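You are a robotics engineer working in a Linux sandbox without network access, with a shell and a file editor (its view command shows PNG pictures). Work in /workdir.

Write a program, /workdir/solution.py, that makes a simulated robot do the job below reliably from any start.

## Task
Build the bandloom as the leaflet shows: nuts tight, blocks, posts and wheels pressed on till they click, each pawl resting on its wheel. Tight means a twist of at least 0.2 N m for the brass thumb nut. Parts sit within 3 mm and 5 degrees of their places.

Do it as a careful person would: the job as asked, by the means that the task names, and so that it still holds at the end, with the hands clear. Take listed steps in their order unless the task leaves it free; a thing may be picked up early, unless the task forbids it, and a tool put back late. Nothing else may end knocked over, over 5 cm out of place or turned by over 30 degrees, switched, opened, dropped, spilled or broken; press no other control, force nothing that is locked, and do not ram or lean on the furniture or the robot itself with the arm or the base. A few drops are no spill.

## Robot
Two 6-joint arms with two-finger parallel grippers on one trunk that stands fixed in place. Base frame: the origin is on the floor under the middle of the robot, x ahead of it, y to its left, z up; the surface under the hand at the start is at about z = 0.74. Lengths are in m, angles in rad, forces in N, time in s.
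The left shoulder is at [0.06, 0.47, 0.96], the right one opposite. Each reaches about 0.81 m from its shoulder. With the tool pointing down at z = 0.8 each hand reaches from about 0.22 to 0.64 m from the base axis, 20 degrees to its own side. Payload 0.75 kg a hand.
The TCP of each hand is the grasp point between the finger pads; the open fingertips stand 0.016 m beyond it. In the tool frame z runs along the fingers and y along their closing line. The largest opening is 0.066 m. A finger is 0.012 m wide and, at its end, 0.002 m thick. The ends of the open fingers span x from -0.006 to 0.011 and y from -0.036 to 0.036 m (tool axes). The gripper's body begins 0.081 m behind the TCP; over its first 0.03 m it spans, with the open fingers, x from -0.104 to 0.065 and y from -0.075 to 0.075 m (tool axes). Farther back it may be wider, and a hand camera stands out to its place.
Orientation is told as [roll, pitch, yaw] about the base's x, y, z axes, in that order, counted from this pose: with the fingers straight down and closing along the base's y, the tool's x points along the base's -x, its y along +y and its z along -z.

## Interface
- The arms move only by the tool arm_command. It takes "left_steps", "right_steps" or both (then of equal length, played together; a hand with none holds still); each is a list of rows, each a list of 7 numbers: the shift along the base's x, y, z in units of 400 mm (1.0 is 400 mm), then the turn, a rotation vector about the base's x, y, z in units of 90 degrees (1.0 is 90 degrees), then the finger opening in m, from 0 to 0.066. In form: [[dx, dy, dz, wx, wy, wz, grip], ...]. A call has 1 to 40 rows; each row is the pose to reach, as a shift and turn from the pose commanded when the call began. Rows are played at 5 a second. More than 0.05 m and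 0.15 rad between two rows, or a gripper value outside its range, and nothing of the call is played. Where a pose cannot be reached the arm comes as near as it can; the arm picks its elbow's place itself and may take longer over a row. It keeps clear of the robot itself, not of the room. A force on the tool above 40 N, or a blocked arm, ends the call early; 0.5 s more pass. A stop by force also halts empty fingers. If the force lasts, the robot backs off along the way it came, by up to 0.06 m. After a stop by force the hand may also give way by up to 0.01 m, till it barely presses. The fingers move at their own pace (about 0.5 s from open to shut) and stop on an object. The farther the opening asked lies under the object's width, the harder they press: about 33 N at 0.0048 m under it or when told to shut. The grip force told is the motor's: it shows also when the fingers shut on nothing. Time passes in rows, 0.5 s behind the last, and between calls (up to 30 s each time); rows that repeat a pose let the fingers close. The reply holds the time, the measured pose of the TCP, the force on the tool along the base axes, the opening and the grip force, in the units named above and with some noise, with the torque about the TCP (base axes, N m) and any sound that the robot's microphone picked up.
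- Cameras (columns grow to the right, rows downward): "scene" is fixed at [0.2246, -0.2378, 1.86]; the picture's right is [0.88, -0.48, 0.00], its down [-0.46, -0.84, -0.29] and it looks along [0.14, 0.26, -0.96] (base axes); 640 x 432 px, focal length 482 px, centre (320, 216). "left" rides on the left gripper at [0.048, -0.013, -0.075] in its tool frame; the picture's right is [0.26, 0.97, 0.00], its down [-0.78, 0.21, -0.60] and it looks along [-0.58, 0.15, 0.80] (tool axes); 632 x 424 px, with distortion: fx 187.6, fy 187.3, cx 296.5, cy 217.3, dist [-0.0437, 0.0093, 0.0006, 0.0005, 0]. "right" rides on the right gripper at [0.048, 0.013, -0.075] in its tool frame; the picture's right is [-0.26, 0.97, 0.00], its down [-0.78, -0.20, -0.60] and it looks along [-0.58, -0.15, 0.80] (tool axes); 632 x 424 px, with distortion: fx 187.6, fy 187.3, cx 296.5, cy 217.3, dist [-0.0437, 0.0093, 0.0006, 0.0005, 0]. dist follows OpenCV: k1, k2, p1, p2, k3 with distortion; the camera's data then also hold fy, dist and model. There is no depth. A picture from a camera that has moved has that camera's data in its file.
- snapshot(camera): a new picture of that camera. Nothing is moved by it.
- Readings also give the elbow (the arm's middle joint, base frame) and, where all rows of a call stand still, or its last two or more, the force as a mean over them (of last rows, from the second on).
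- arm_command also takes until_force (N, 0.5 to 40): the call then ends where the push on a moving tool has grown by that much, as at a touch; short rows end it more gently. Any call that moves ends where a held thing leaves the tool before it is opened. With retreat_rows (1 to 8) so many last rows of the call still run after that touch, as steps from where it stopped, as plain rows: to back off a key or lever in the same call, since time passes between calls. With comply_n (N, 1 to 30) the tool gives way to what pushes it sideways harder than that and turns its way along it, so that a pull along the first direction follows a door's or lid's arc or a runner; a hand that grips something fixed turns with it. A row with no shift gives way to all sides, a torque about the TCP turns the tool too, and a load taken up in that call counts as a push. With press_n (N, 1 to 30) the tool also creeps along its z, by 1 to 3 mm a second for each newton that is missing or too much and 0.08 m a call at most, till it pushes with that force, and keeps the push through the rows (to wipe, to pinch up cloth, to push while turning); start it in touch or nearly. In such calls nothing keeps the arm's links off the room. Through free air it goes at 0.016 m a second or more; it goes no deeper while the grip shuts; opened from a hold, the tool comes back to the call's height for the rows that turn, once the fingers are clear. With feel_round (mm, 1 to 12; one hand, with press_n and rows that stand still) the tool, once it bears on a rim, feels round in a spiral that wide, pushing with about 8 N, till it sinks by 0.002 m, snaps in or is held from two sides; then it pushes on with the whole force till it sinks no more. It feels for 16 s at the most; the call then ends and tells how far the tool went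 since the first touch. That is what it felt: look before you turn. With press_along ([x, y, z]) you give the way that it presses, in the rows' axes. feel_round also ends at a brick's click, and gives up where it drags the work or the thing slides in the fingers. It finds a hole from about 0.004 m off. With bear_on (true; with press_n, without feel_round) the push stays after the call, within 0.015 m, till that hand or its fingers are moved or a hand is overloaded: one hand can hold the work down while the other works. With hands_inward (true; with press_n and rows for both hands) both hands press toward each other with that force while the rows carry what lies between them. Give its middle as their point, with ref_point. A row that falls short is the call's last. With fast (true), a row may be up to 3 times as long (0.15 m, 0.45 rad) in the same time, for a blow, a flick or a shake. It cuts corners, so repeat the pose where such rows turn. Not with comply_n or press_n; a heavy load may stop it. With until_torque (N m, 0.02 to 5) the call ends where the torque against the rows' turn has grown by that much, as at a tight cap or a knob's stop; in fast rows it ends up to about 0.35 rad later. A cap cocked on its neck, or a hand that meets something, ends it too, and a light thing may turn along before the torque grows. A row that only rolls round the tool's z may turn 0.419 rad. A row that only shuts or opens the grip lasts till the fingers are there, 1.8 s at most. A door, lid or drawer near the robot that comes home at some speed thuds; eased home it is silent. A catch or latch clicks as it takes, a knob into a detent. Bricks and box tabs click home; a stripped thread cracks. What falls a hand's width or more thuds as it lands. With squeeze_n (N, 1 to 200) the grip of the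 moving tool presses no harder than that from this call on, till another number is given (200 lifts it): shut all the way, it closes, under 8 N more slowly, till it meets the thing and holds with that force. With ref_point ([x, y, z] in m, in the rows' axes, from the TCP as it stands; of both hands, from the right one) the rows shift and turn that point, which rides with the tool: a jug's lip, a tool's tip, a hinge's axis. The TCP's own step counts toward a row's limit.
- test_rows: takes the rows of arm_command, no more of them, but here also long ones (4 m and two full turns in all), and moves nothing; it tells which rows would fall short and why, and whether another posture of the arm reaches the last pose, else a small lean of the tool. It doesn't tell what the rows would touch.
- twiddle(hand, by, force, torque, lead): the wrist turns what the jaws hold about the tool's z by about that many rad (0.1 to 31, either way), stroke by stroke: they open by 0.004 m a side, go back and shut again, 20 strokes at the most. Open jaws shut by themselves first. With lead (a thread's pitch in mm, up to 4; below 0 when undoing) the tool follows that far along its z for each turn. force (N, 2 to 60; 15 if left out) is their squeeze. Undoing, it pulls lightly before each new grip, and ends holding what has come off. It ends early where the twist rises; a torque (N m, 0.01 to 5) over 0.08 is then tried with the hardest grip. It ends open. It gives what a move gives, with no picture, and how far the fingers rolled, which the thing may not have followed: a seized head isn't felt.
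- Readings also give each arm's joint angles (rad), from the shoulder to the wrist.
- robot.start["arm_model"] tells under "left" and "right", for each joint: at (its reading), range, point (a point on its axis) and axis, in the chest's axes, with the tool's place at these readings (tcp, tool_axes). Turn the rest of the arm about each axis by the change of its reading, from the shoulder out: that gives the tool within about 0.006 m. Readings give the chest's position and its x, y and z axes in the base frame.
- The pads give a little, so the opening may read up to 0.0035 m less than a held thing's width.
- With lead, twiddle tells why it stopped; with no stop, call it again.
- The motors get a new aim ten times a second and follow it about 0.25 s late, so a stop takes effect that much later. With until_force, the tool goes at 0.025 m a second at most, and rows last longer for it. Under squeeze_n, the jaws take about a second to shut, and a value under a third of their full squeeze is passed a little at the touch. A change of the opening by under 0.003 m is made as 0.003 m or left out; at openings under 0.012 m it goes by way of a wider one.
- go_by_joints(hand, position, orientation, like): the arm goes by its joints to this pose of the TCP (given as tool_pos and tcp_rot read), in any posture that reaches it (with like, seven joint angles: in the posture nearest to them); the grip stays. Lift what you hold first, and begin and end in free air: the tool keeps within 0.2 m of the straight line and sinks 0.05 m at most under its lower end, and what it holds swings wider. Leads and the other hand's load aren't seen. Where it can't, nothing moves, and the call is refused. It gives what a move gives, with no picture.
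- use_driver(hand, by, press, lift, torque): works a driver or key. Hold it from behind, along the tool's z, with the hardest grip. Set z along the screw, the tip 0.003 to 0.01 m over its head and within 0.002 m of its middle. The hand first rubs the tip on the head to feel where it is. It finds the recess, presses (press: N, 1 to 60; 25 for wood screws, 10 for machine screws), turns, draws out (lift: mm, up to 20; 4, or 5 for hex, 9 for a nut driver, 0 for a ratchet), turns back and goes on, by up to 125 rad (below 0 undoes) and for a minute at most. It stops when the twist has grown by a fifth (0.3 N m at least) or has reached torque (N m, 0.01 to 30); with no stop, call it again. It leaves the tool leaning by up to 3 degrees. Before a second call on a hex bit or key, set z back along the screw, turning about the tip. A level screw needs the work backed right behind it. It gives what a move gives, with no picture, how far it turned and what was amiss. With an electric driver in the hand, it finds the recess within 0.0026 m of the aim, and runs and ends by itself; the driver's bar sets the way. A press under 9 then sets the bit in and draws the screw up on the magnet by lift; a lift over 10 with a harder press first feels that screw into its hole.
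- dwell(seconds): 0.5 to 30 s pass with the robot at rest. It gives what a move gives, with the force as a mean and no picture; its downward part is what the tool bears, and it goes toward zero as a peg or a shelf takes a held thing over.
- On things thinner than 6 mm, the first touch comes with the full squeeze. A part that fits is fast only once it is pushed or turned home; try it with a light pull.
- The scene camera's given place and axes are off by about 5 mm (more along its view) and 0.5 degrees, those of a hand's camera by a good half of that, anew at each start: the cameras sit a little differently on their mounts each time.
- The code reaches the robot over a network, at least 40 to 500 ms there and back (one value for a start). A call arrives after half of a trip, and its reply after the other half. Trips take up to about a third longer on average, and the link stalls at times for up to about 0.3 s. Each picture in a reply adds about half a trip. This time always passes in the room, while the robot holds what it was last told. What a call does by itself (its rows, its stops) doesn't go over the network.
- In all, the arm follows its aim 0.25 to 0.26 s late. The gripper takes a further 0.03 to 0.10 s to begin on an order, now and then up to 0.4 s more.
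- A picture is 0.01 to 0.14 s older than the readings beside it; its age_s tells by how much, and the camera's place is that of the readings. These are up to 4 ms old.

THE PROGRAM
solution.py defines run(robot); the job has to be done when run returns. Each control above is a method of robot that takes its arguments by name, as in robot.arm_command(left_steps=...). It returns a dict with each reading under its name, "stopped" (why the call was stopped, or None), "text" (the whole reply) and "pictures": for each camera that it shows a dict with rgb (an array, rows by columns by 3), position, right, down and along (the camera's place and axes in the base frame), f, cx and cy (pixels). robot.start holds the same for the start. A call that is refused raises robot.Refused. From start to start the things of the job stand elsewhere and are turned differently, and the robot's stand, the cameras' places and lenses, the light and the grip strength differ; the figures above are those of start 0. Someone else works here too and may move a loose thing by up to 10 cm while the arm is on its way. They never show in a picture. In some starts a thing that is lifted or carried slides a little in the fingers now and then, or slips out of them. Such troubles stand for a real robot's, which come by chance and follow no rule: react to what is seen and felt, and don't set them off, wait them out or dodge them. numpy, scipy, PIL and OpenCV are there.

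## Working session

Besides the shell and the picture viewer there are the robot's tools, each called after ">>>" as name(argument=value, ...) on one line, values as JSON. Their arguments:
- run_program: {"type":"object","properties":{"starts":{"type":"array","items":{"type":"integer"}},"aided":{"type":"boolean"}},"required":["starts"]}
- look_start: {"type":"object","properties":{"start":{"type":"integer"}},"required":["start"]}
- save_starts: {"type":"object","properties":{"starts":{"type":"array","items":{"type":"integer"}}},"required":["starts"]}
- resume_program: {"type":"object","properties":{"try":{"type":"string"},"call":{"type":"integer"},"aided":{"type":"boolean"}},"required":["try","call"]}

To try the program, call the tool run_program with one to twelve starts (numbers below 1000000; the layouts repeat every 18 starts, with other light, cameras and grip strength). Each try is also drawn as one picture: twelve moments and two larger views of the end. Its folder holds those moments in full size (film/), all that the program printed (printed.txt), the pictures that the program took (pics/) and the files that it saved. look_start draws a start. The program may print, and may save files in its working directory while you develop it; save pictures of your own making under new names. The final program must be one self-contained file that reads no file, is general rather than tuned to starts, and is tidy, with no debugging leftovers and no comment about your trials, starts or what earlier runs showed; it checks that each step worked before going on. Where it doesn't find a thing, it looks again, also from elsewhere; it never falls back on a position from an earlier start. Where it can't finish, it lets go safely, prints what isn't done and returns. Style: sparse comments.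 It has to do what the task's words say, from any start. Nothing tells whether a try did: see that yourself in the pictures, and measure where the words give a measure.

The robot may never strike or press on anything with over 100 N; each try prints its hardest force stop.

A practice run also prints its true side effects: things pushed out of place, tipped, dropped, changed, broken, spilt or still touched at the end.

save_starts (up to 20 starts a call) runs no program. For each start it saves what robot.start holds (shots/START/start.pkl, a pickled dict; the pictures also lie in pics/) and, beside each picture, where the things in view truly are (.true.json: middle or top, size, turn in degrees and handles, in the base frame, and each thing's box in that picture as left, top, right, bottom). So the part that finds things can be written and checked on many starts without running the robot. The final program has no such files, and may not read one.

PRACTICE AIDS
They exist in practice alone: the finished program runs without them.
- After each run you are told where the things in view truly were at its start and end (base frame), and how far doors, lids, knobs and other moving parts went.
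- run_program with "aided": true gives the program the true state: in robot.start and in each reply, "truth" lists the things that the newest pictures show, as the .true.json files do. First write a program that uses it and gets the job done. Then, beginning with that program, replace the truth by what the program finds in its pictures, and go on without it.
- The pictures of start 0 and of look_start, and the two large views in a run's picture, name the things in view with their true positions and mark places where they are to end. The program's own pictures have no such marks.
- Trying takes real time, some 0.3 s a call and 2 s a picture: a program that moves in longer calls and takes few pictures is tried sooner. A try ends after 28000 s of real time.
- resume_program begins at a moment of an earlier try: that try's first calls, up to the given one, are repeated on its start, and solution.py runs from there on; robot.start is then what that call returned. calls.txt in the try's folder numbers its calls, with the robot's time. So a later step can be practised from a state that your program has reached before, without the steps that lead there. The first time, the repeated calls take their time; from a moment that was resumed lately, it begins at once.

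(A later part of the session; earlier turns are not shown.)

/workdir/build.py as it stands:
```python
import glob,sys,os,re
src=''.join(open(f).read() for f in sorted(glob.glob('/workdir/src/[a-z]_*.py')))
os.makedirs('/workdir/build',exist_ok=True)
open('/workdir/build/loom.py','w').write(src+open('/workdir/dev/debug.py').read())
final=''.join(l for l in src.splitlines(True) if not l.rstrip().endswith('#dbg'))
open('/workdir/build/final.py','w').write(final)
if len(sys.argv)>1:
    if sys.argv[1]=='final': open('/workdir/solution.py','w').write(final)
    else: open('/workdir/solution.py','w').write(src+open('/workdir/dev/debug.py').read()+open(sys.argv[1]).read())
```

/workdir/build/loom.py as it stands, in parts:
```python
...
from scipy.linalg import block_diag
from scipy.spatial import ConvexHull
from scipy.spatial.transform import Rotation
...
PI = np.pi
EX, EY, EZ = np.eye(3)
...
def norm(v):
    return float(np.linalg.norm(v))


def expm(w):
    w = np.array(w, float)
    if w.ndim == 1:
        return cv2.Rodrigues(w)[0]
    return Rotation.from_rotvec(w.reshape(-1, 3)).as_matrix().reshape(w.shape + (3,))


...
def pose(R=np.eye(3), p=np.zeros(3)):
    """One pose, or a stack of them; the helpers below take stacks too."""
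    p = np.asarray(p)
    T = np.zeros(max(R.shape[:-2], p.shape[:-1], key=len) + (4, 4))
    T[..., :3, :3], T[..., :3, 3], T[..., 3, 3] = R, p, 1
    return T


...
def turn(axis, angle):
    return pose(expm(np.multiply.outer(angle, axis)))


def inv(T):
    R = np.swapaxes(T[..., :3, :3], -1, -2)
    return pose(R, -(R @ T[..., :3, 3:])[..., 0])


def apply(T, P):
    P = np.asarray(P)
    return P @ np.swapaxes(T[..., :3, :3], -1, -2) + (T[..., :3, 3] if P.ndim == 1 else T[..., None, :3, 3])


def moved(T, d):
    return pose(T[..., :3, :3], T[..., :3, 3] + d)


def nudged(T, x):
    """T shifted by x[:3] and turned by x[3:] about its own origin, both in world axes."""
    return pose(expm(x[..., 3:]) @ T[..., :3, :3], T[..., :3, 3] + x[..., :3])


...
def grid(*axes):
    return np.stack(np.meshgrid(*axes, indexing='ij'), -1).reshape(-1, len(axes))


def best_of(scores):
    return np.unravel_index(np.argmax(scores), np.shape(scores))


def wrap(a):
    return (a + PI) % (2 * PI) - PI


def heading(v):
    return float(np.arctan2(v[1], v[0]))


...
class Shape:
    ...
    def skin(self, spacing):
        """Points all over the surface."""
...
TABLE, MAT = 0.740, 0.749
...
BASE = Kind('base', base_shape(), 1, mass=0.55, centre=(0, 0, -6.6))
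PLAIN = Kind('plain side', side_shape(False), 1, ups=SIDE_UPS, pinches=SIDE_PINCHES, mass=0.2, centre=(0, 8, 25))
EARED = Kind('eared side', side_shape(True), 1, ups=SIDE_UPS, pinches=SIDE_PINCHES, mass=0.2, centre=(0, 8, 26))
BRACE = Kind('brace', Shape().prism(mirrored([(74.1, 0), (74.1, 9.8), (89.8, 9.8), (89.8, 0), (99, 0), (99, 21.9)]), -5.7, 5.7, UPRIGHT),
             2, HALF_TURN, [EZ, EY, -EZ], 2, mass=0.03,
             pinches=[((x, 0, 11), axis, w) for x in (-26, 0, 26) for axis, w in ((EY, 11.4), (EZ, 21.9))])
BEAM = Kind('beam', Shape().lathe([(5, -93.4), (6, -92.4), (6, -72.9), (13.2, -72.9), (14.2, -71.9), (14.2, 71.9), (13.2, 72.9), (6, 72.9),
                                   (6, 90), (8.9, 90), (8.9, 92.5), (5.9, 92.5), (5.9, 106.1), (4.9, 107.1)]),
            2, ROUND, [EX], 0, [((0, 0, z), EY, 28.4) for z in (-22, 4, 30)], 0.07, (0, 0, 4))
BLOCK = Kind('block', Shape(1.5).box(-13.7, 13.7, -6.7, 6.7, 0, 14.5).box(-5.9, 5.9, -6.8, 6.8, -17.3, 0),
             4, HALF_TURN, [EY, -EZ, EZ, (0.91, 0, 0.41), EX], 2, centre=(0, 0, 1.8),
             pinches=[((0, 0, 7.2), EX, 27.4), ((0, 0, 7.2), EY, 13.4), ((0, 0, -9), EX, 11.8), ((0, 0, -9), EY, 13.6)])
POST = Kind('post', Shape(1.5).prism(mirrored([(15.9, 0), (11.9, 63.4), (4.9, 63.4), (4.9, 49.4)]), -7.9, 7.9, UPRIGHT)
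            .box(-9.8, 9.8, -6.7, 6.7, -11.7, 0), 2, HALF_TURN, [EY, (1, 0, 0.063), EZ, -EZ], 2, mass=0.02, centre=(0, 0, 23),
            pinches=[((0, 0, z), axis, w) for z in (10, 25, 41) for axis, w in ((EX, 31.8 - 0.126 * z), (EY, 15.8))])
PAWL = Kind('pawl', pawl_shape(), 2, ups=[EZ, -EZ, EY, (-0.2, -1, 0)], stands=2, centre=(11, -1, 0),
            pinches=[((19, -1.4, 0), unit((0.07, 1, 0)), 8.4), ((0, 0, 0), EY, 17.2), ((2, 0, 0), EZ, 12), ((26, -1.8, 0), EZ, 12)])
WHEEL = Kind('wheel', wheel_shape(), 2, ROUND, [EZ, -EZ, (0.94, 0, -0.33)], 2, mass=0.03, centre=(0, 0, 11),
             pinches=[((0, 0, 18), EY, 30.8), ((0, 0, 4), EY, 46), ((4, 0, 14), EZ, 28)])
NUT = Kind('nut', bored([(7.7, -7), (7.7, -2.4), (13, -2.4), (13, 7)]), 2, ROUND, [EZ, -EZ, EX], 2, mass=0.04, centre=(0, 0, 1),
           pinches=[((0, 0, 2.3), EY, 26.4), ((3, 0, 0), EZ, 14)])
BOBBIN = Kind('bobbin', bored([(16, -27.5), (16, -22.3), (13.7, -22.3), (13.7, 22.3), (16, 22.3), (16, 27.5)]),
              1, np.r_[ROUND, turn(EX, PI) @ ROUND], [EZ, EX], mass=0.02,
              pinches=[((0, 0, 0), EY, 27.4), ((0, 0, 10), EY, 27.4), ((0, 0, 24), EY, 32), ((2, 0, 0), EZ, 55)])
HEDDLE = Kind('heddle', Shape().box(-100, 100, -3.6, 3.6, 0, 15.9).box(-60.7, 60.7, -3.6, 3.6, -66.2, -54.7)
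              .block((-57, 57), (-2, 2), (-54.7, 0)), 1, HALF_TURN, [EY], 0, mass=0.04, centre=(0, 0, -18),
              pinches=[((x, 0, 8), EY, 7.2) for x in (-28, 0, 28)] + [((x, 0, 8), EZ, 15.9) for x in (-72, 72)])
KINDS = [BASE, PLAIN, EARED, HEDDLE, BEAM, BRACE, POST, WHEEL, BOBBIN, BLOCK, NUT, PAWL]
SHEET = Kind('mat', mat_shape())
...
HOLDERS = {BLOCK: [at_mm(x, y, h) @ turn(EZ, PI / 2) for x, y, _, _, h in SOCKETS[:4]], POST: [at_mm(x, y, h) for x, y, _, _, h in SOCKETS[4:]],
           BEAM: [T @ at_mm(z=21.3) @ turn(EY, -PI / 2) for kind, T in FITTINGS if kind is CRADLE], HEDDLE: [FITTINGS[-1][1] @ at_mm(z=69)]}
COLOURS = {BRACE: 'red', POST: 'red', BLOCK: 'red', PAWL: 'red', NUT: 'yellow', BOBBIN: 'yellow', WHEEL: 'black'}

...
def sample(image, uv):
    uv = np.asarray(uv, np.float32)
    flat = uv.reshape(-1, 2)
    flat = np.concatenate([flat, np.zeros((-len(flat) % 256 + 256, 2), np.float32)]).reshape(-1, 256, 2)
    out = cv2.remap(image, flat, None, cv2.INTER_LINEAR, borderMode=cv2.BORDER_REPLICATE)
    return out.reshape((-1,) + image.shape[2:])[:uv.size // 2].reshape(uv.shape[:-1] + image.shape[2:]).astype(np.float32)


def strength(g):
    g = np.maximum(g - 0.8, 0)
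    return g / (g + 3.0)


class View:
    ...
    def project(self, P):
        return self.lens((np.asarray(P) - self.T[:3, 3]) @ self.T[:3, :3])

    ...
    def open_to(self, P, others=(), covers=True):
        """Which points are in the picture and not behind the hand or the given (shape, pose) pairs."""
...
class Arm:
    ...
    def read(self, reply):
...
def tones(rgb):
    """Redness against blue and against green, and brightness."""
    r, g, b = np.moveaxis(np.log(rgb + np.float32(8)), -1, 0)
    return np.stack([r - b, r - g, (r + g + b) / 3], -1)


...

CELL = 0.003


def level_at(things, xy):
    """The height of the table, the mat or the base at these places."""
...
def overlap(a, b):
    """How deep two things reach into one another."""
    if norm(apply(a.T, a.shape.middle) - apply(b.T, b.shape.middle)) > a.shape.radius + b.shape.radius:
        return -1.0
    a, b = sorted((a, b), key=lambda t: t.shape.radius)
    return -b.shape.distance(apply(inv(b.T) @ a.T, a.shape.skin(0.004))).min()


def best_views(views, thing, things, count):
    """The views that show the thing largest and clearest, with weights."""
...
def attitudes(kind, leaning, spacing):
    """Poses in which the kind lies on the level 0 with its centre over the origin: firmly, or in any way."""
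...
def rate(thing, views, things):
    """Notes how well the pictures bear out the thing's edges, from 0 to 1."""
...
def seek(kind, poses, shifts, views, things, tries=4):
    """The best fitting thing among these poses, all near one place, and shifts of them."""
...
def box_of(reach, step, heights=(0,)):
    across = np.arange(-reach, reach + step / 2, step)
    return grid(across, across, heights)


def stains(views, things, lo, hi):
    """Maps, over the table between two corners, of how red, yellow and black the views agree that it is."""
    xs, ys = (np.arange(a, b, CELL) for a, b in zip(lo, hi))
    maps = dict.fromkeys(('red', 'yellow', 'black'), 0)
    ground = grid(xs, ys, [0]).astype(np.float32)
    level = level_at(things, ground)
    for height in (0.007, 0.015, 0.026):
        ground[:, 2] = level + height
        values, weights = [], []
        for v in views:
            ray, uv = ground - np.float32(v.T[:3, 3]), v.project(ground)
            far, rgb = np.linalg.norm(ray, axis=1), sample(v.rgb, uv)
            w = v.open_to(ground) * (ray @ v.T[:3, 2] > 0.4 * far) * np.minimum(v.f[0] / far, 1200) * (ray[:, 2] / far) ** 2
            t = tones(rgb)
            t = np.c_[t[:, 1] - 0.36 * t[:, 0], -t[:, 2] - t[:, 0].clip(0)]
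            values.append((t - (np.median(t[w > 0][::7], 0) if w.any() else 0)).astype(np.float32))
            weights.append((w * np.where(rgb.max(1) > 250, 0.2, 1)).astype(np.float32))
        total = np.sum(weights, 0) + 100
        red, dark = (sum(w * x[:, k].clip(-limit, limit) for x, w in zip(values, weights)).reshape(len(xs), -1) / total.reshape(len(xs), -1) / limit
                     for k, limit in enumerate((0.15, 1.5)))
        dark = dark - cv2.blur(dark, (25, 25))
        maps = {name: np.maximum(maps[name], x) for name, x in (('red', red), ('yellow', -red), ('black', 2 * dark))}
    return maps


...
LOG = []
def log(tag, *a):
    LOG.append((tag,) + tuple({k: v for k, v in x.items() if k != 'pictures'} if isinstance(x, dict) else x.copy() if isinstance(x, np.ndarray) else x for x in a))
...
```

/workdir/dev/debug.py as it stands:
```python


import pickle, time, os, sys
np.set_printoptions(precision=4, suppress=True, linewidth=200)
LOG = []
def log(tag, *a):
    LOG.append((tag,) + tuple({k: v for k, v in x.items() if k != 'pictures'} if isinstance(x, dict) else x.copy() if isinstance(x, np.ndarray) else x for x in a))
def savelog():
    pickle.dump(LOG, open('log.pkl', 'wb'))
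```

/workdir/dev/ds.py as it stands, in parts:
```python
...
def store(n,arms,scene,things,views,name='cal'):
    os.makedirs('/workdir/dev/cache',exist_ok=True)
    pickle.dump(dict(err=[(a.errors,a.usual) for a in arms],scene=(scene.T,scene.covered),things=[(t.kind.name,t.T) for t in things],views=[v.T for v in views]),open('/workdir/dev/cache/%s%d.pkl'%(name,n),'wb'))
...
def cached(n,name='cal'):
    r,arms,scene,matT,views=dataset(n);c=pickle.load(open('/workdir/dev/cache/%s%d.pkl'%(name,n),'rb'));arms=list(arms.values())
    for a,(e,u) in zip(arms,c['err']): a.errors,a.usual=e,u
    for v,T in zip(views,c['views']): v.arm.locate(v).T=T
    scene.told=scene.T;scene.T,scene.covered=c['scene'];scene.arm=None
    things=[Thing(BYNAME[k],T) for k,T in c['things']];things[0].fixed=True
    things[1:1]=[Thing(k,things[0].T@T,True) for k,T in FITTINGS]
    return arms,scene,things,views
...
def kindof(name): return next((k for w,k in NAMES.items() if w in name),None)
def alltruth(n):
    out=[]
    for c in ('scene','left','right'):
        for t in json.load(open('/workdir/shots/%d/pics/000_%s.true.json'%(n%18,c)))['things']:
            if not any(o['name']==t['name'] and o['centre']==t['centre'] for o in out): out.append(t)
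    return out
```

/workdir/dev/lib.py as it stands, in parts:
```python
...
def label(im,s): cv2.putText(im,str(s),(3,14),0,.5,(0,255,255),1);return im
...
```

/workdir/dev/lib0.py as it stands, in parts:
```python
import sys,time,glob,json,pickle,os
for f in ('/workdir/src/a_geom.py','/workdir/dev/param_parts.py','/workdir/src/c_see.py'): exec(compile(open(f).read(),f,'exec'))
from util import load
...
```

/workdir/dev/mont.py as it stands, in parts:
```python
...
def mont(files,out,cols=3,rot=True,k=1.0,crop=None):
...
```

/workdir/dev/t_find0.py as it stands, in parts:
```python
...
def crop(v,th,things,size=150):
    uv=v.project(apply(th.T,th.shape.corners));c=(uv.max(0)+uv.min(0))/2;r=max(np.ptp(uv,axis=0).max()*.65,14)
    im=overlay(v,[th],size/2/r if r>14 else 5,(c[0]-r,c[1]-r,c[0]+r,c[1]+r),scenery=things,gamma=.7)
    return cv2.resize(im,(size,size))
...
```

View /tmp/a.png

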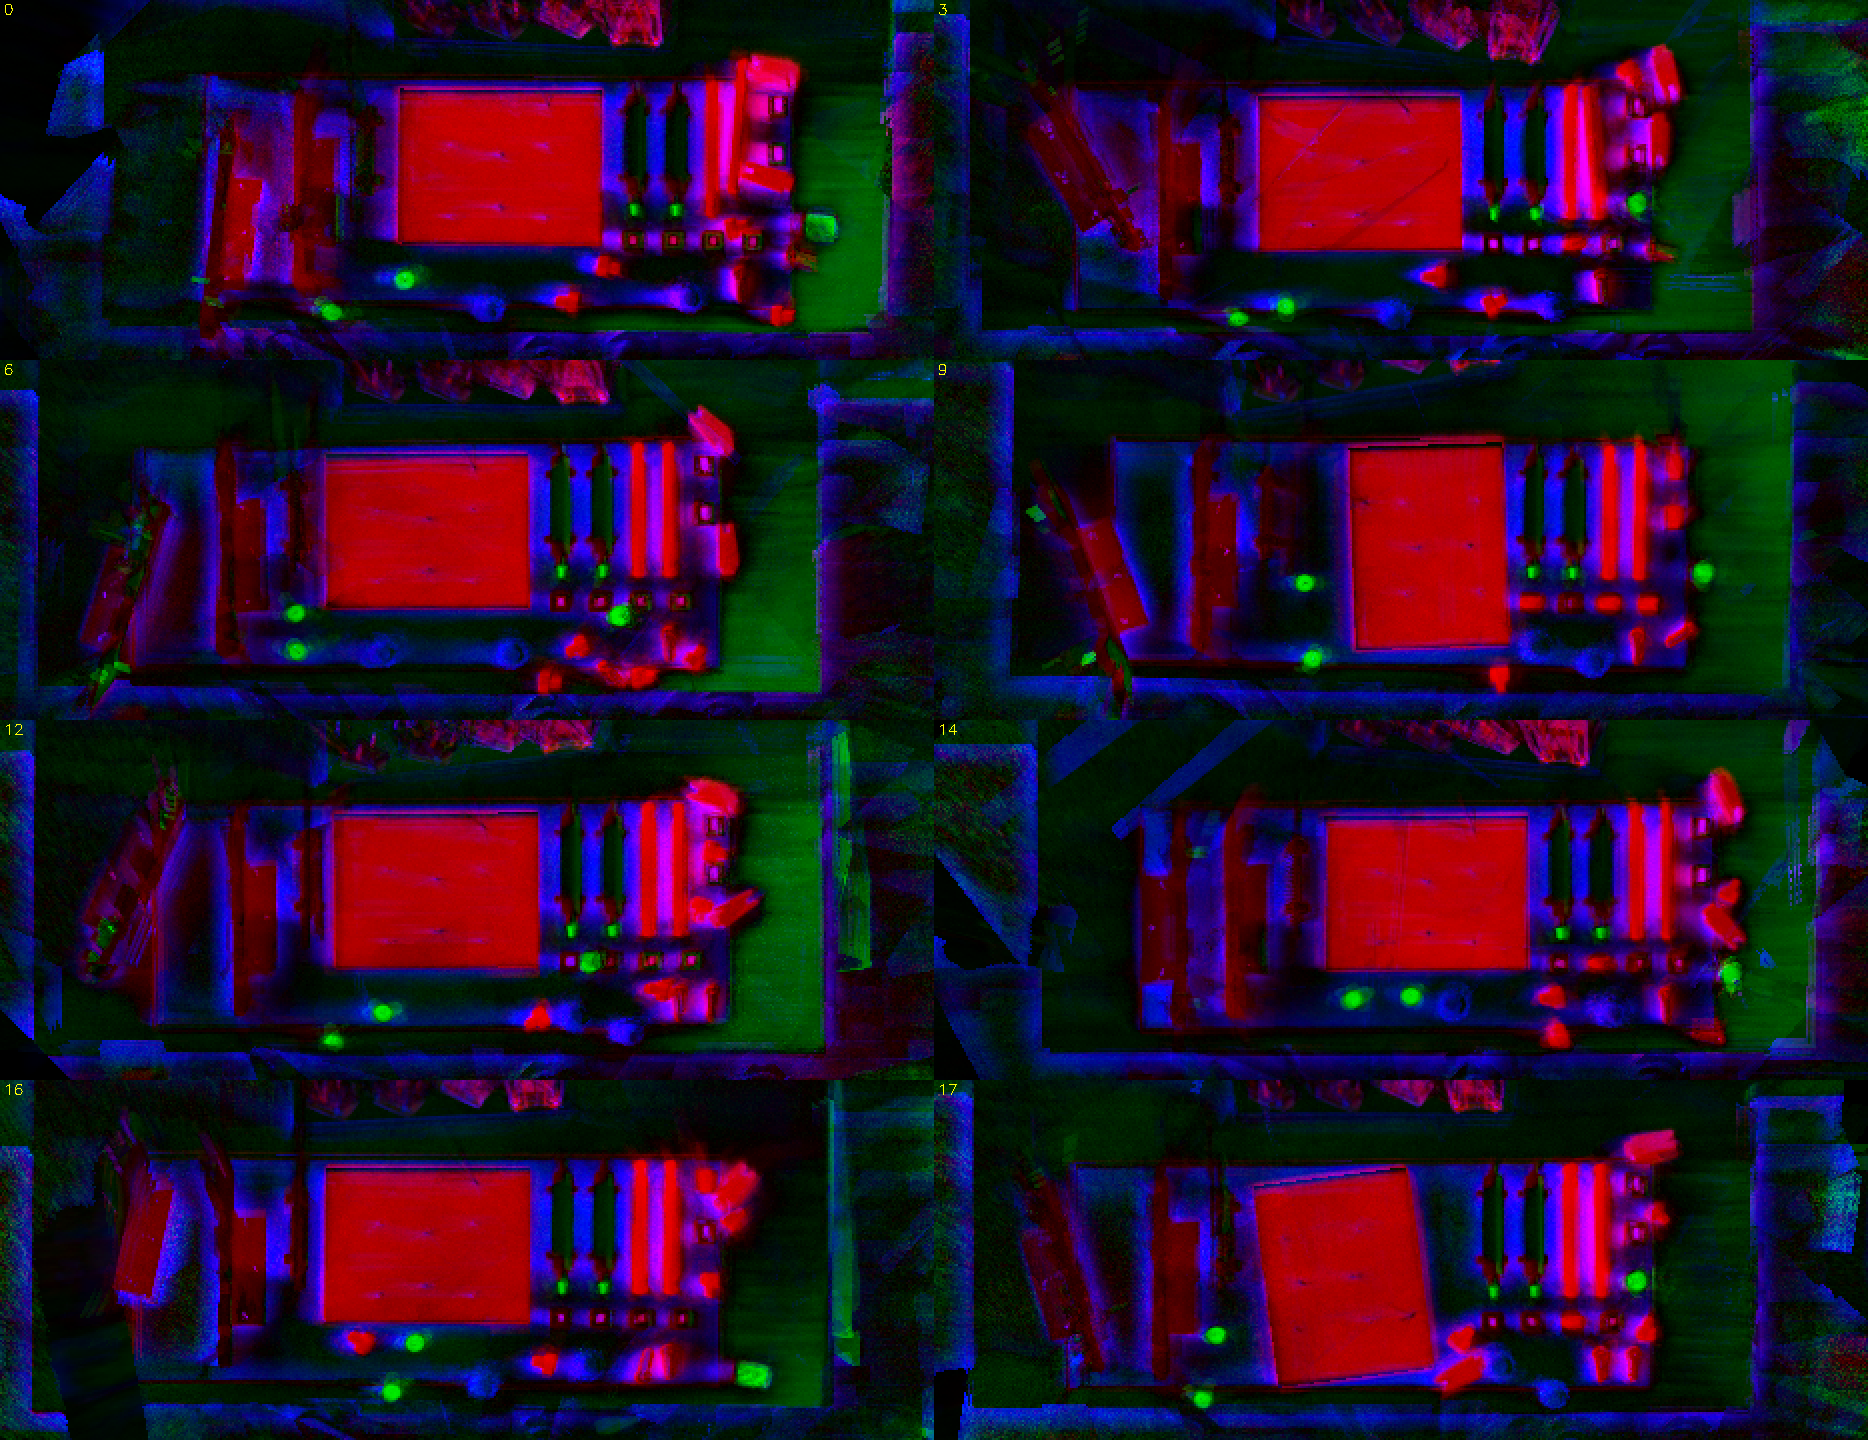

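```bash
cd /workdir; python - <<'EOF'
s=open('src/f_find.py').read()
i=s.index('def stains(')
s=s[:i]+'''def rested(kind, T, things):
    """The pose near T in which the thing lies lowest on the table, the mat and the base."""
    centre, P = apply(T, kind.centre), apply(T, kind.shape.skin(kind.shape.radius / 8))
    P = P[P[:, 2] < P[:, 2].min() + 0.02]
    A = np.c_[np.ones(len(P)), (P - centre)[:, 1], (centre - P)[:, 0]]
    rise, a, b = linprog((1, 0, 0), -A, P[:, 2] - level_at(things, P), bounds=[(None, None)] + [(-0.3, 0.3)] * 2).x
    return nudged(pose(p=centre), np.array([0, 0, rise, a, b, 0])) @ pose(p=-centre) @ T


class Relief:
    """What the views agree on at each height over a part of the table: level edges (two layers), redness and darkness."""

    def __init__(self, views, things, lo, hi, top=0.09):
        self.lo, self.things = np.array(lo), things
        self.size = X, Y = (np.ceil((hi - self.lo) / (4 * CELL)) * 4).astype(int)
        ground = np.float32(grid(np.arange(X), np.arange(Y), [0]) * CELL + np.r_[lo, 0]).reshape(X, Y, 3)
        level = np.float32(level_at(things, ground))
        ground = cv2.resize(ground, (Y // 4, X // 4), interpolation=cv2.INTER_AREA)
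        sums = np.zeros((int(top / LAYER) + 1, 5, X, Y), np.float32)
        for v in views:
            picture = cv2.GaussianBlur(v.rgb.astype(np.float32), (0, 0), 0.8)
            t = tones(picture)
            hues = np.dstack([(t[..., 1] - 0.36 * t[..., 0]) / 0.15, -t[..., 2] - t[..., 0].clip(0)])
            hues -= np.median(sample(hues, v.project(apply(things[0].T, things[0].shape.skin(0.05)))), 0)
            hues, picture = hues.clip(-1, 1) * np.where(picture.max(2) > 250, 0.4, 1)[..., None], np.sqrt(picture + 12) * 16
            for k, layer in enumerate(sums):
                ground[..., 2] = MAT + k * LAYER
                ray, (uv, flow) = ground - v.T[:3, 3], v.flow(ground.astype(float))
                far = np.linalg.norm(ray, axis=-1)
                w = v.open_to(ground.reshape(-1, 3)).reshape(far.shape) * (ray @ v.T[:3, 2] > 0.4 * far)
                w = w * np.minimum(v.f[0] / far, 900) * (ray[..., 2] / far) ** 2
                uv, flow, w = (cv2.resize(np.float32(x), (Y, X)) for x in (uv, flow[..., 2, :], w))
                uv += flow * (level - np.float32(MAT))[..., None]
                seen, hue = (cv2.remap(np.float32(x), uv, None, cv2.INTER_LINEAR) for x in (picture, hues))
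                gx, gy = cv2.Sobel(seen, -1, 0, 1, scale=1 / 8), cv2.Sobel(seen, -1, 1, 0, scale=1 / 8)
                a, b, c = (cv2.transform(x, np.full((1, 3), 1 / 3)) for x in (gx * gx, gy * gy, gx * gy))
                s = w * strength(0.6 * np.sqrt(a + b)) / (a + b + 1e-6)
                layer += [(b - a) * s, -2 * c * s, w * hue[..., 0], w * hue[..., 1], w]
        self.maps = sums[:, :4] / (sums[:, 4:] + 100)
        for layer in self.maps:
            layer[:2] = [cv2.GaussianBlur(x, (0, 0), 0.6) - cv2.blur(x, (13, 13)) for x in layer[:2]]
        for t in things:
            self.erase(t)

    def cells(self, P):
        return np.round(np.c_[P[:, :2] - self.lo, P[:, 2] - level_at(self.things, P)] / (CELL, CELL, LAYER)).astype(int)

    def erase(self, thing):
        """Takes a known thing's edges and colour out of the maps."""
        c = (self.cells(apply(thing.T, thing.shape.P))[:, None] + grid(*[(-1, 0, 1)] * 3)).reshape(-1, 3)
        x, y, z = c[((c >= 0) & (c < np.r_[self.size, len(self.maps)])).all(1)].T
        self.maps[z, :2, x, y] *= 0.2
        if thing.kind in KINDS:
            mask = np.zeros(self.size, np.uint8)
            for hull in thing.shape.hulls:
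                cv2.fillConvexPoly(mask, cv2.convexHull(np.int32(self.cells(apply(thing.T, hull))[:, 1::-1])), 1)
            self.maps[:max(z, default=0) + 2, 2:] *= 1 - cv2.dilate(mask, np.ones((3, 3)))

    def taps(self, kind, T):
        """Where the maps should show the kind at the pose T: rows of x, y, height, map and weight."""
        s, (colour, weight) = kind.shape, COLOURS.get(kind, (2, 0))
        P, t = apply(T, s.P), s.T @ T[:3, :3].T
        total = np.cumsum(s.length * s.exposed * (abs(t[:, 2]) < 0.4) * np.where(np.maximum(s.N1 @ T[2, :3], s.N2 @ T[2, :3]) > 0.3, 1, 0.3))
        n = 24 + int(300 * s.radius)
        i = np.searchsorted(total, (np.arange(n) + 0.5) / n * total[-1])
        rows = [np.c_[P[i], np.full(n, k), w / n] for k, w in enumerate((t[i, 0] ** 2 - t[i, 1] ** 2, 2 * t[i, 0] * t[i, 1]))]
        Q = apply(T, s.skin(min(0.004, s.radius / 6)))
        Q = Q[np.argsort(-Q[:, 2])]
        spot, first = np.unique(np.round(Q[:, :2] / CELL), axis=0, return_index=True)
        around = (spot[:, None] + 2 * np.array([(1, 0), (-1, 0), (0, 1), (0, -1)])).reshape(-1, 2)
        around = around[~np.isin(around @ (1000, 1), spot @ (1000, 1))]
        for R, w in ((Q[first] * (1, 1, 0.8), weight), (np.c_[around * CELL, np.full(len(around), 0.005)], -0.5 * weight)):
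            R = R[np.linspace(0, len(R) - 1, n).astype(int)]
            rows.append(np.c_[R, np.full(n, colour), np.full(n, w / n)])
        return np.concatenate(rows)

    def places(self, kind, count):
        """The poses of firm rest at which the maps show the kind best."""
        poses, (X, Y), n = attitudes(kind, False, 0.007), self.size, int(1.3 * kind.shape.radius / CELL) + 4
        maps = np.pad(self.maps, ((0, 0), (0, 0), (n, n), (n, n)))
        best, which = np.full((X, Y), -1, np.float32), np.zeros((X, Y), int)
        for k, T in enumerate(poses):
            score, rows = np.zeros((X, Y), np.float32), self.taps(kind, T)
            for (x, y, z, m), w in zip(np.round(rows[:, :4] / (CELL, CELL, LAYER, 1)).astype(int), rows[:, 4]):
                score = cv2.scaleAdd(maps[min(z, len(maps) - 1), m, n + x:n + x + X, n + y:n + y + Y], w, score)
            which[score > best], best = k, np.maximum(best, score)
        for _ in range(count):
            i, j = best_of(best)
            xy = self.lo + CELL * np.array([i, j])
            yield moved(poses[which[i, j]], np.r_[xy, level_at(self.things, xy)]), best[i, j]
            best[max(i - 4, 0):i + 5, max(j - 4, 0):j + 5] = -1
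'''
s=s.replace("CELL = 0.003\n","CELL, LAYER = 0.003, 0.007\n")
open('src/f_find.py','w').write(s)
s=open('src/a_geom.py').read()
s=s.replace("from scipy.spatial import ConvexHull","from scipy.optimize import linprog\nfrom scipy.spatial import ConvexHull")
open('src/a_geom.py','w').write(s)
s=open('src/b_parts.py').read()
s=s.replace("COLOURS = {BRACE: 'red', POST: 'red', BLOCK: 'red', PAWL: 'red', NUT: 'yellow', BOBBIN: 'yellow', WHEEL: 'black'}",
"COLOURS = {PLAIN: (2, 0.2), EARED: (2, 0.2), BRACE: (2, 0.3), POST: (2, 0.3), BLOCK: (2, 0.3), PAWL: (2, 0.3), NUT: (2, -0.3), BOBBIN: (2, -0.3), WHEEL: (3, 0.2)}")
open('src/b_parts.py','w').write(s)
EOF
python build.py; cat > dev/t_rel.py <<'EOF'
from t_find0 import *
from loom import seek
LO,HI=np.array([.24,-.56]),np.array([.77,.84])
if __name__=='__main__':
  for n in map(int,sys.argv[1:]):
    arms,scene,things,views=cached(n);tr=alltruth(n);base=things[-1];print(n,end=' ')
    b=[t for t in tr if 'base' in t['name']][0];M=base.T@inv(pose(expm(EZ*np.radians(b['yaw'])),np.r_[b['centre'][:2],base.T[2,3]]))
    t0=time.process_time();R=Relief(views+[scene],things,LO,HI);t1=time.process_time()
    for kind in (PLAIN,WHEEL,BOBBIN,NUT,PAWL):
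        T=[(apply(M,np.array(t['centre'])),t['yaw']+np.degrees(heading(M[:3,0]))) for t in tr if kindof(t['name']) in ((PLAIN,EARED) if kind is PLAIN else (kind,))]
        C=list(R.places(kind,25))
        out=[]
        for p,y in T:
            r=[(i,s) for i,(U,s) in enumerate(C) if norm((apply(U,kind.shape.middle)-p)[:2])<.016 and (kind is not PLAIN or abs(wrap(heading(U[:3,0])-np.radians(y)))<.15)]
            out.append('%d:%.2f'%r[0] if r else '-')
        print(kind.name[:5],*out,'(%.2f)'%C[6][1],end=' | ')
    print('%.1f %.1f'%(t1-t0,time.process_time()-t1))
EOF
cd dev; (python t_rel.py 0 1 2 3 4 5 6 7 8 > /tmp/o1 & python t_rel.py 9 10 11 12 13 14 15 16 17 > /tmp/o2; wait; cat /tmp/o1 /tmp/o2)
```

```text
0 plain 0:0.17 1:0.16 (0.12) | wheel 3:0.22 1:0.26 (0.20) | bobbi 2:0.19 (0.16) | nut 0:0.45 1:0.40 (0.18) | pawl 0:0.33 13:0.22 (0.25) | 2.1 1.8
1 plain - 0:0.22 (0.10) | wheel 0:0.27 5:0.21 (0.19) | bobbi 4:0.16 (0.15) | nut 1:0.50 0:0.53 (0.19) | pawl 0:0.33 1:0.30 (0.26) | 2.3 1.4
2 plain 1:0.15 0:0.17 (0.10) | wheel 0:0.29 1:0.22 (0.18) | bobbi 0:0.32 (0.14) | nut 0:0.38 1:0.37 (0.16) | pawl 0:0.35 5:0.26 (0.26) | 2.2 1.4
3 plain 9:0.10 0:0.14 (0.11) | wheel 1:0.25 14:0.17 (0.21) | bobbi 0:0.30 (0.15) | nut 1:0.33 0:0.40 (0.19) | pawl 0:0.31 16:0.21 (0.24) | 2.2 1.4
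4 plain 1:0.15 0:0.19 (0.13) | wheel 3:0.24 2:0.25 (0.22) | bobbi 0:0.31 (0.15) | nut 1:0.43 0:0.50 (0.20) | pawl 0:0.38 12:0.22 (0.25) | 2.2 1.3
5 plain 1:0.14 0:0.17 (0.11) | wheel 0:0.24 2:0.21 (0.19) | bobbi 0:0.42 (0.15) | nut 0:0.56 1:0.44 (0.19) | pawl 0:0.37 20:0.21 (0.24) | 2.2 1.3
6 plain 2:0.11 0:0.13 (0.10) | wheel 1:0.20 0:0.24 (0.16) | bobbi 0:0.40 (0.16) | nut 1:0.43 0:0.49 (0.17) | pawl 0:0.30 3:0.27 (0.24) | 1.9 1.2
7 plain 6:0.11 0:0.20 (0.11) | wheel 1:0.25 3:0.23 (0.21) | bobbi 5:0.17 (0.16) | nut 1:0.36 0:0.43 (0.21) | pawl 3:0.27 14:0.21 (0.26) | 1.8 1.2
8 plain 1:0.15 0:0.19 (0.10) | wheel 2:0.23 0:0.27 (0.19) | bobbi 0:0.38 (0.16) | nut 1:0.39 0:0.40 (0.18) | pawl 0:0.28 14:0.23 (0.27) | 1.9 1.3
9 plain - 0:0.20 (0.11) | wheel 1:0.20 0:0.24 (0.17) | bobbi 1:0.26 (0.13) | nut 1:0.42 0:0.58 (0.18) | pawl 0:0.38 5:0.26 (0.25) | 2.2 1.6
10 plain 1:0.18 0:0.21 (0.12) | wheel 1:0.24 3:0.23 (0.19) | bobbi 0:0.33 (0.15) | nut 1:0.50 0:0.58 (0.17) | pawl 0:0.38 1:0.34 (0.24) | 1.9 1.4
11 plain 0:0.16 1:0.12 (0.11) | wheel 0:0.25 1:0.22 (0.18) | bobbi 1:0.19 (0.15) | nut 1:0.34 0:0.53 (0.17) | pawl 0:0.31 13:0.22 (0.23) | 2.2 1.4
12 plain - 0:0.23 (0.14) | wheel 2:0.24 1:0.25 (0.19) | bobbi 0:0.30 (0.16) | nut 1:0.30 0:0.51 (0.19) | pawl 1:0.31 0:0.32 (0.26) | 2.2 1.3
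13 plain 0:0.23 1:0.22 (0.13) | wheel 0:0.28 2:0.22 (0.20) | bobbi 2:0.20 (0.16) | nut 1:0.42 0:0.51 (0.20) | pawl 2:0.26 0:0.27 (0.24) | 2.1 1.3
14 plain 0:0.18 1:0.17 (0.11) | wheel 1:0.26 0:0.26 (0.19) | bobbi 2:0.22 (0.14) | nut 0:0.56 1:0.49 (0.16) | pawl 0:0.35 2:0.26 (0.23) | 2.0 1.3
15 plain 1:0.17 0:0.18 (0.10) | wheel 2:0.23 1:0.24 (0.19) | bobbi 0:0.27 (0.14) | nut 0:0.38 1:0.33 (0.16) | pawl 0:0.31 1:0.29 (0.24) | 2.0 1.3
16 plain - 0:0.25 (0.15) | wheel 7:0.21 3:0.23 (0.22) | bobbi 1:0.22 (0.17) | nut 0:0.52 1:0.46 (0.21) | pawl 0:0.31 5:0.26 (0.26) | 2.0 1.2
17 plain 6:0.12 0:0.22 (0.12) | wheel 2:0.23 0:0.29 (0.17) | bobbi 1:0.28 (0.17) | nut 1:0.38 0:0.57 (0.18) | pawl 0:0.34 1:0.33 (0.25) | 2.0 1.3
```

```bash
cd /workdir; python - <<'EOF'
s=open('src/f_find.py').read()
s=s.replace('''    def places(self, kind, count):''','''    def support(self, thing):
        """How well the maps bear the thing out."""
        origin = thing.centre * (1, 1, 0) + level_at(self.things, thing.centre) * EZ
        rows = self.taps(thing.kind, moved(thing.T, -origin))
        x, y, z = np.round((rows[:, :3] + np.r_[origin[:2] - self.lo, 0]) / (CELL, CELL, LAYER)).astype(int).clip(0, np.r_[self.size, len(self.maps)] - 1).T
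        return self.maps[z, rows[:, 3].astype(int), x, y] @ rows[:, 4]

    def places(self, kind, count):''')
s+='''

def variants(kind, T, things, leaning):
    """Poses and shifts to try for a thing that lies about at T."""
    centre = apply(T, kind.centre)
    if kind.shape.radius < 0.06:
        poses = moved(attitudes(kind, leaning, 0.005), centre * (1, 1, 0) + level_at(things, centre) * EZ)
        return poses, box_of(0.007, 0.0035, (-0.006, 0, 0.005, 0.01) if leaning else (-0.005, 0, 0.005))
    middle = pose(p=apply(T, kind.shape.middle))
    turns = turn(EZ, grid((0, PI) if len(kind.same) == 1 else (0,), (0, -0.025, 0.025)).sum(1))
    poses = [rested(kind, U, things) for U in middle @ turns @ inv(middle) @ T]
    rolls = expm(np.multiply.outer((0, -0.07, 0.07) + (-0.15, 0.15) * leaning, T[:3, 0]))
    poses = np.concatenate([pose(rolls @ U[:3, :3], U[:3, 3]) for U in poses])
    return poses, grid(np.arange(-3, 4) * 0.004, np.arange(-4, 5) * 0.003, (-0.004, 0, 0.004)) @ turn(EZ, heading(T[:3, 0]))[:3, :3].T


def strain(thing, things):
    """How far the thing floats, or reaches into others."""
    P = apply(thing.T, thing.shape.skin(max(0.004, thing.shape.radius / 12)))
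    return abs(max([(level_at(things, P) - P[:, 2]).max()] + [overlap(thing, t) for t in things if t is not thing and t.kind is not SHEET]))


def find(kinds, views, things, lo, hi):
    """Adds to the things those of these kinds that they lack, as far as the views show them between two corners."""
    def lacking(kind):
        return kind.count - sum(t.kind is kind for t in things)

    def merit(thing):
        return thing.fit + thing.support - 30 * max(strain(thing, things) - 0.0025, 0)

    def consider(thing):
        if thing:
            thing.support = relief.support(thing)
            thing.merit = merit(thing)
            options.append(thing)
            log('option', thing.kind.name, thing.T, thing.fit, thing.support, thing.merit)  #dbg

    def accept(least):
        while options and max(t.merit for t in options) > least:
            thing = max(options, key=lambda t: t.merit)
            options.remove(thing)
            if lacking(thing.kind) > 0 and merit(thing) > least and all(overlap(thing, t) < 0.005 for t in things if t.kind in KINDS):
                things.append(thing)
                relief.erase(thing)

    relief, options = Relief(views, things, lo, hi), []
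    for kind in kinds:
        for T in HOLDERS.get(kind, ()):
            consider(seek(kind, things[0].T[None] @ T, box_of(0.003, 0.003), views, things, 1))
    options = [t for t in options if t.kind in (BEAM, HEDDLE) or t.merit > 0.8]
    accept(0.35)
    for leaning, least in ((False, 0.8), (True, 0.7), (True, 0.5)):
        for group in ((HEDDLE, BEAM, BRACE, PLAIN, EARED), (WHEEL, NUT, BOBBIN), (POST, BLOCK, PAWL)):
            for kind in (k for k in group if k in kinds and lacking(k) > 0):
                for T, _ in relief.places(kind, lacking(kind) + 2):
                    consider(seek(kind, *variants(kind, T, things, leaning), views, things, 2 + leaning))
            accept(least)
'''
open('src/f_find.py','w').write(s)
EOF
python build.py; cat > dev/t_all.py <<'EOF'
from t_find0 import *
from loom import seek
LO,HI=np.array([.24,-.56]),np.array([.77,.84])
def report(n,things):
    tr=alltruth(n);base=[t for t in things if t.kind is BASE][0]
    b=[t for t in tr if 'base' in t['name']][0];M=base.T@inv(pose(expm(EZ*np.radians(b['yaw'])),np.r_[b['centre'][:2],base.T[2,3]]))
    out=[]
    for k in KINDS[1:]:
        ts=[t for t in things if t.kind is k];s=' '.join('%.2f'%t.merit for t in ts)+' -'*(k.count-len(ts))
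        for t in tr:
            if kindof(t['name']) is k:
                d=min([norm((apply(x.T,k.shape.middle)-apply(M,np.array(t['centre'])))[:2]) for x in ts]+[9])
                if d>.008: s+=' !%d'%(d*1e3)
        out.append(k.name[:3]+' '+s)
    return ' '.join(out)
if __name__=='__main__':
  for n in map(int,sys.argv[1:]):
    arms,scene,things,views=cached(n);t0=time.process_time();LOG.clear()
    find(KINDS[1:],views+[scene],things,LO,HI)
    print(n,'%.0fs'%(time.process_time()-t0),report(n,things),flush=True)
    store(n,arms,scene,[t for t in things if t.kind in KINDS+[SHEET]],views,'found');pickle.dump(LOG,open('cache/opt%d.pkl'%n,'wb'))
EOF
cat > dev/par.sh <<'EOF'
#!/bin/bash
# usage: par.sh script [starts...]
s=$1; shift; a=(${@:-$(seq 0 17)}); n=${#a[@]}; h=$(((n+1)/2))
export OMP_NUM_THREADS=1 OPENBLAS_NUM_THREADS=1
cd /workdir/dev; python $s ${a[@]:0:h} > /tmp/o1 2>&1 & 
if [ $h -lt $n ]; then python $s ${a[@]:h} > /tmp/o2 2>&1; else : > /tmp/o2; fi; wait; cat /tmp/o1 /tmp/o2
EOF
chmod +x dev/par.sh; dev/par.sh t_all.py
```

```text
0 15s pla 0.80 ear 0.90 hed 0.86 bea 0.94 0.87 bra 1.15 1.14 !51 pos 1.12 0.88 whe 0.85 0.71 bob 0.76 blo 1.12 1.04 0.96 0.64 nut 1.14 1.03 paw 1.09 0.88
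1 16s pla 0.75 ear 0.75 hed 0.70 bea 0.94 0.91 bra 1.20 1.20 !45 pos 1.00 0.98 whe 0.80 - !158 bob 0.66 blo 1.05 0.98 1.01 0.87 nut 1.17 1.13 paw 1.08 1.06
2 17s pla 0.69 ear 0.57 hed 0.53 bea 0.93 0.92 bra 1.20 1.19 !46 pos 0.96 0.94 whe 0.83 0.79 bob 1.01 blo 1.02 1.07 0.89 0.78 nut 0.89 0.70 paw 1.12 0.75 !71
3 19s pla 0.69 !8 ear 0.62 !10 hed 0.61 bea 0.90 0.86 bra 1.12 1.10 pos 1.09 1.08 whe 0.71 - !237 bob 0.98 blo 1.04 1.17 1.08 0.72 nut 1.03 0.87 paw 1.09 0.79 !107
4 20s pla 0.77 ear 0.67 !151 hed 0.88 bea 0.91 0.85 bra 1.09 1.09 !45 pos 0.86 0.56 whe 0.78 0.64 bob 0.96 blo 1.05 0.95 0.86 0.74 !149 nut 1.14 1.04 paw 1.03 0.79
5 15s pla 0.72 ear 0.53 hed 0.69 bea 0.96 0.94 bra 1.20 1.09 pos 0.99 0.92 whe 0.78 0.78 bob 1.17 blo 1.12 1.07 1.05 0.99 nut 1.21 0.85 paw 1.10 0.76 !120
6 17s pla  - !9000 ear  - !9000 hed 0.59 bea 0.94 0.94 bra 1.15 1.15 !45 pos 1.00 0.86 whe 0.73 0.69 bob 1.10 blo 1.06 1.04 0.89 0.73 nut 0.92 0.81 paw 1.09 0.75
7 17s pla 0.80 !8 ear 0.66 !12 hed 0.74 bea 0.93 0.83 bra 1.07 1.05 !46 pos 1.07 0.99 whe 0.83 0.77 bob 0.58 blo 1.11 0.72 0.64 0.55 nut 0.96 0.91 paw 1.01 0.86
8 18s pla 0.66 !12 ear 0.57 !11 hed 0.64 bea 0.88 0.88 bra 1.08 1.07 !45 pos 1.02 0.86 whe 0.80 0.78 bob 0.99 blo 0.99 0.98 0.74 0.59 nut 0.98 0.97 paw 0.98 0.69 !97
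9 15s pla 0.79 ear 0.67 !8 hed 0.87 bea 0.97 0.75 bra 1.07 1.05 !43 pos 0.88 0.85 whe 0.77 0.72 bob 0.79 blo 1.00 0.99 0.95 0.89 nut 1.24 1.04 paw 1.12 0.77 !69
10 16s pla 0.83 ear  - !9000 hed 0.83 bea 0.95 0.92 bra 1.11 1.10 pos 1.01 0.66 whe 0.81 0.69 bob 1.07 blo 1.00 1.00 0.96 0.81 nut 1.14 1.14 paw 1.20 1.03
11 21s pla 0.66 ear 0.61 hed 0.81 bea 0.93 0.93 bra 1.13 1.08 pos 0.71 0.63 whe 0.81 0.77 bob 0.78 blo 1.07 1.05 1.03 0.77 nut 1.17 1.02 paw 1.07 0.90
12 16s pla 0.69 ear  - !9000 hed 0.82 bea 0.91 0.90 bra 1.20 1.19 !46 pos 0.99 0.76 whe 0.81 0.72 bob 1.00 blo 1.11 1.08 1.05 1.00 nut 1.19 0.77 paw 1.06 1.01
13 12s pla 0.90 ear 0.90 hed 0.70 bea 0.92 0.91 bra 1.11 1.09 !93 pos 1.02 0.65 whe 0.83 0.76 bob 0.84 blo 1.01 1.06 0.89 0.64 !279 nut 1.10 1.04 paw 1.03 0.96
14 17s pla 0.62 ear 0.70 !10 hed 0.78 bea 0.90 0.82 bra 1.01 1.01 !41 pos 0.80 0.79 whe 0.79 0.77 bob 0.68 blo 0.91 1.06 0.80 0.71 nut 1.18 1.17 paw 0.93 0.75
15 19s pla 0.60 ear 0.71 !11 hed 0.54 bea 0.84 0.83 bra 0.91 0.88 pos 0.75 0.68 whe 0.77 0.69 bob 0.88 blo 0.92 0.89 0.72 0.68 nut 0.92 0.85 paw 0.98 0.91
16 14s pla 0.97 ear  - !9000 hed 0.85 bea 0.93 0.90 bra 1.18 1.18 !46 pos 0.85 0.88 whe 0.71 0.69 bob 0.81 blo 1.13 1.11 1.00 0.99 nut 1.20 1.05 paw 1.09 0.70 !36
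17 13s pla 0.84 ear  - !9000 hed 0.80 bea 0.92 0.87 bra 1.18 1.16 !45 pos 0.91 0.88 whe 0.85 0.75 bob 1.01 blo 1.00 1.10 0.99 0.73 nut 1.17 0.87 paw 1.11 1.11
```

```bash
cd /workdir/dev; cat > t_show.py <<'EOF'
from t_all import *
def sheet(n,things,views,kinds,per=2,size=130):
    ims=[]
    for t in things:
        if t.kind in kinds:
            vs=best_views(views,t,things,per)[0];rate(t,best_views(views,t,things,5)[0],things)
            ims+=[label(crop(v,t,things,size),'%d %s %.2f'%(n,t.kind.name[:3],t.fit)) for v in (vs*per)[:per]]
    return ims
if __name__=='__main__':
  ims=[];kinds=[NAMES[k] for k in sys.argv[1].split(',')];per,size,cols=map(int,sys.argv[2].split(','))
  for n in map(int,sys.argv[3:]):
    arms,scene,things,views=cached(n,'found');ims+=sheet(n,things,views+[scene],kinds,per,size)
  mont(ims,'/tmp/a.png',cols)
EOF
python - <<'EOF'
from t_all import *
for n in (1,6,13):
    arms,scene,things,views=cached(n,'found')
    print([(t['centre'],t['size'],t['yaw']) for t in alltruth(n) if 'brace' in t['name']],[t.centre for t in things if t.kind is BRACE])
EOF
python t_show.py post,block,pawl,wheel,bobbin 1,120,11 0 2 3 4 5 7 8 11 13 15
```

```text
[([0.555, -0.118, 0.76], [0.198, 0.012, 0.022], 0.0), ([0.555, -0.164, 0.76], [0.198, 0.012, 0.022], 0.0)] [array([ 0.5599, -0.167 ,  0.7586]), array([ 0.5599, -0.167 ,  0.7586])]
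[([0.557, -0.12, 0.76], [0.198, 0.012, 0.022], 0.0), ([0.558, -0.166, 0.76], [0.198, 0.012, 0.022], 0.0)] [array([ 0.5536, -0.1641,  0.7594]), array([ 0.5536, -0.1641,  0.7594])]
[([0.555, -0.118, 0.76], [0.198, 0.012, 0.022], 0.0), ([0.639, -0.16, 0.76], [0.198, 0.012, 0.022], 4.0)] [array([ 0.5534, -0.1179,  0.7599]), array([ 0.5534, -0.1179,  0.7602])]
```

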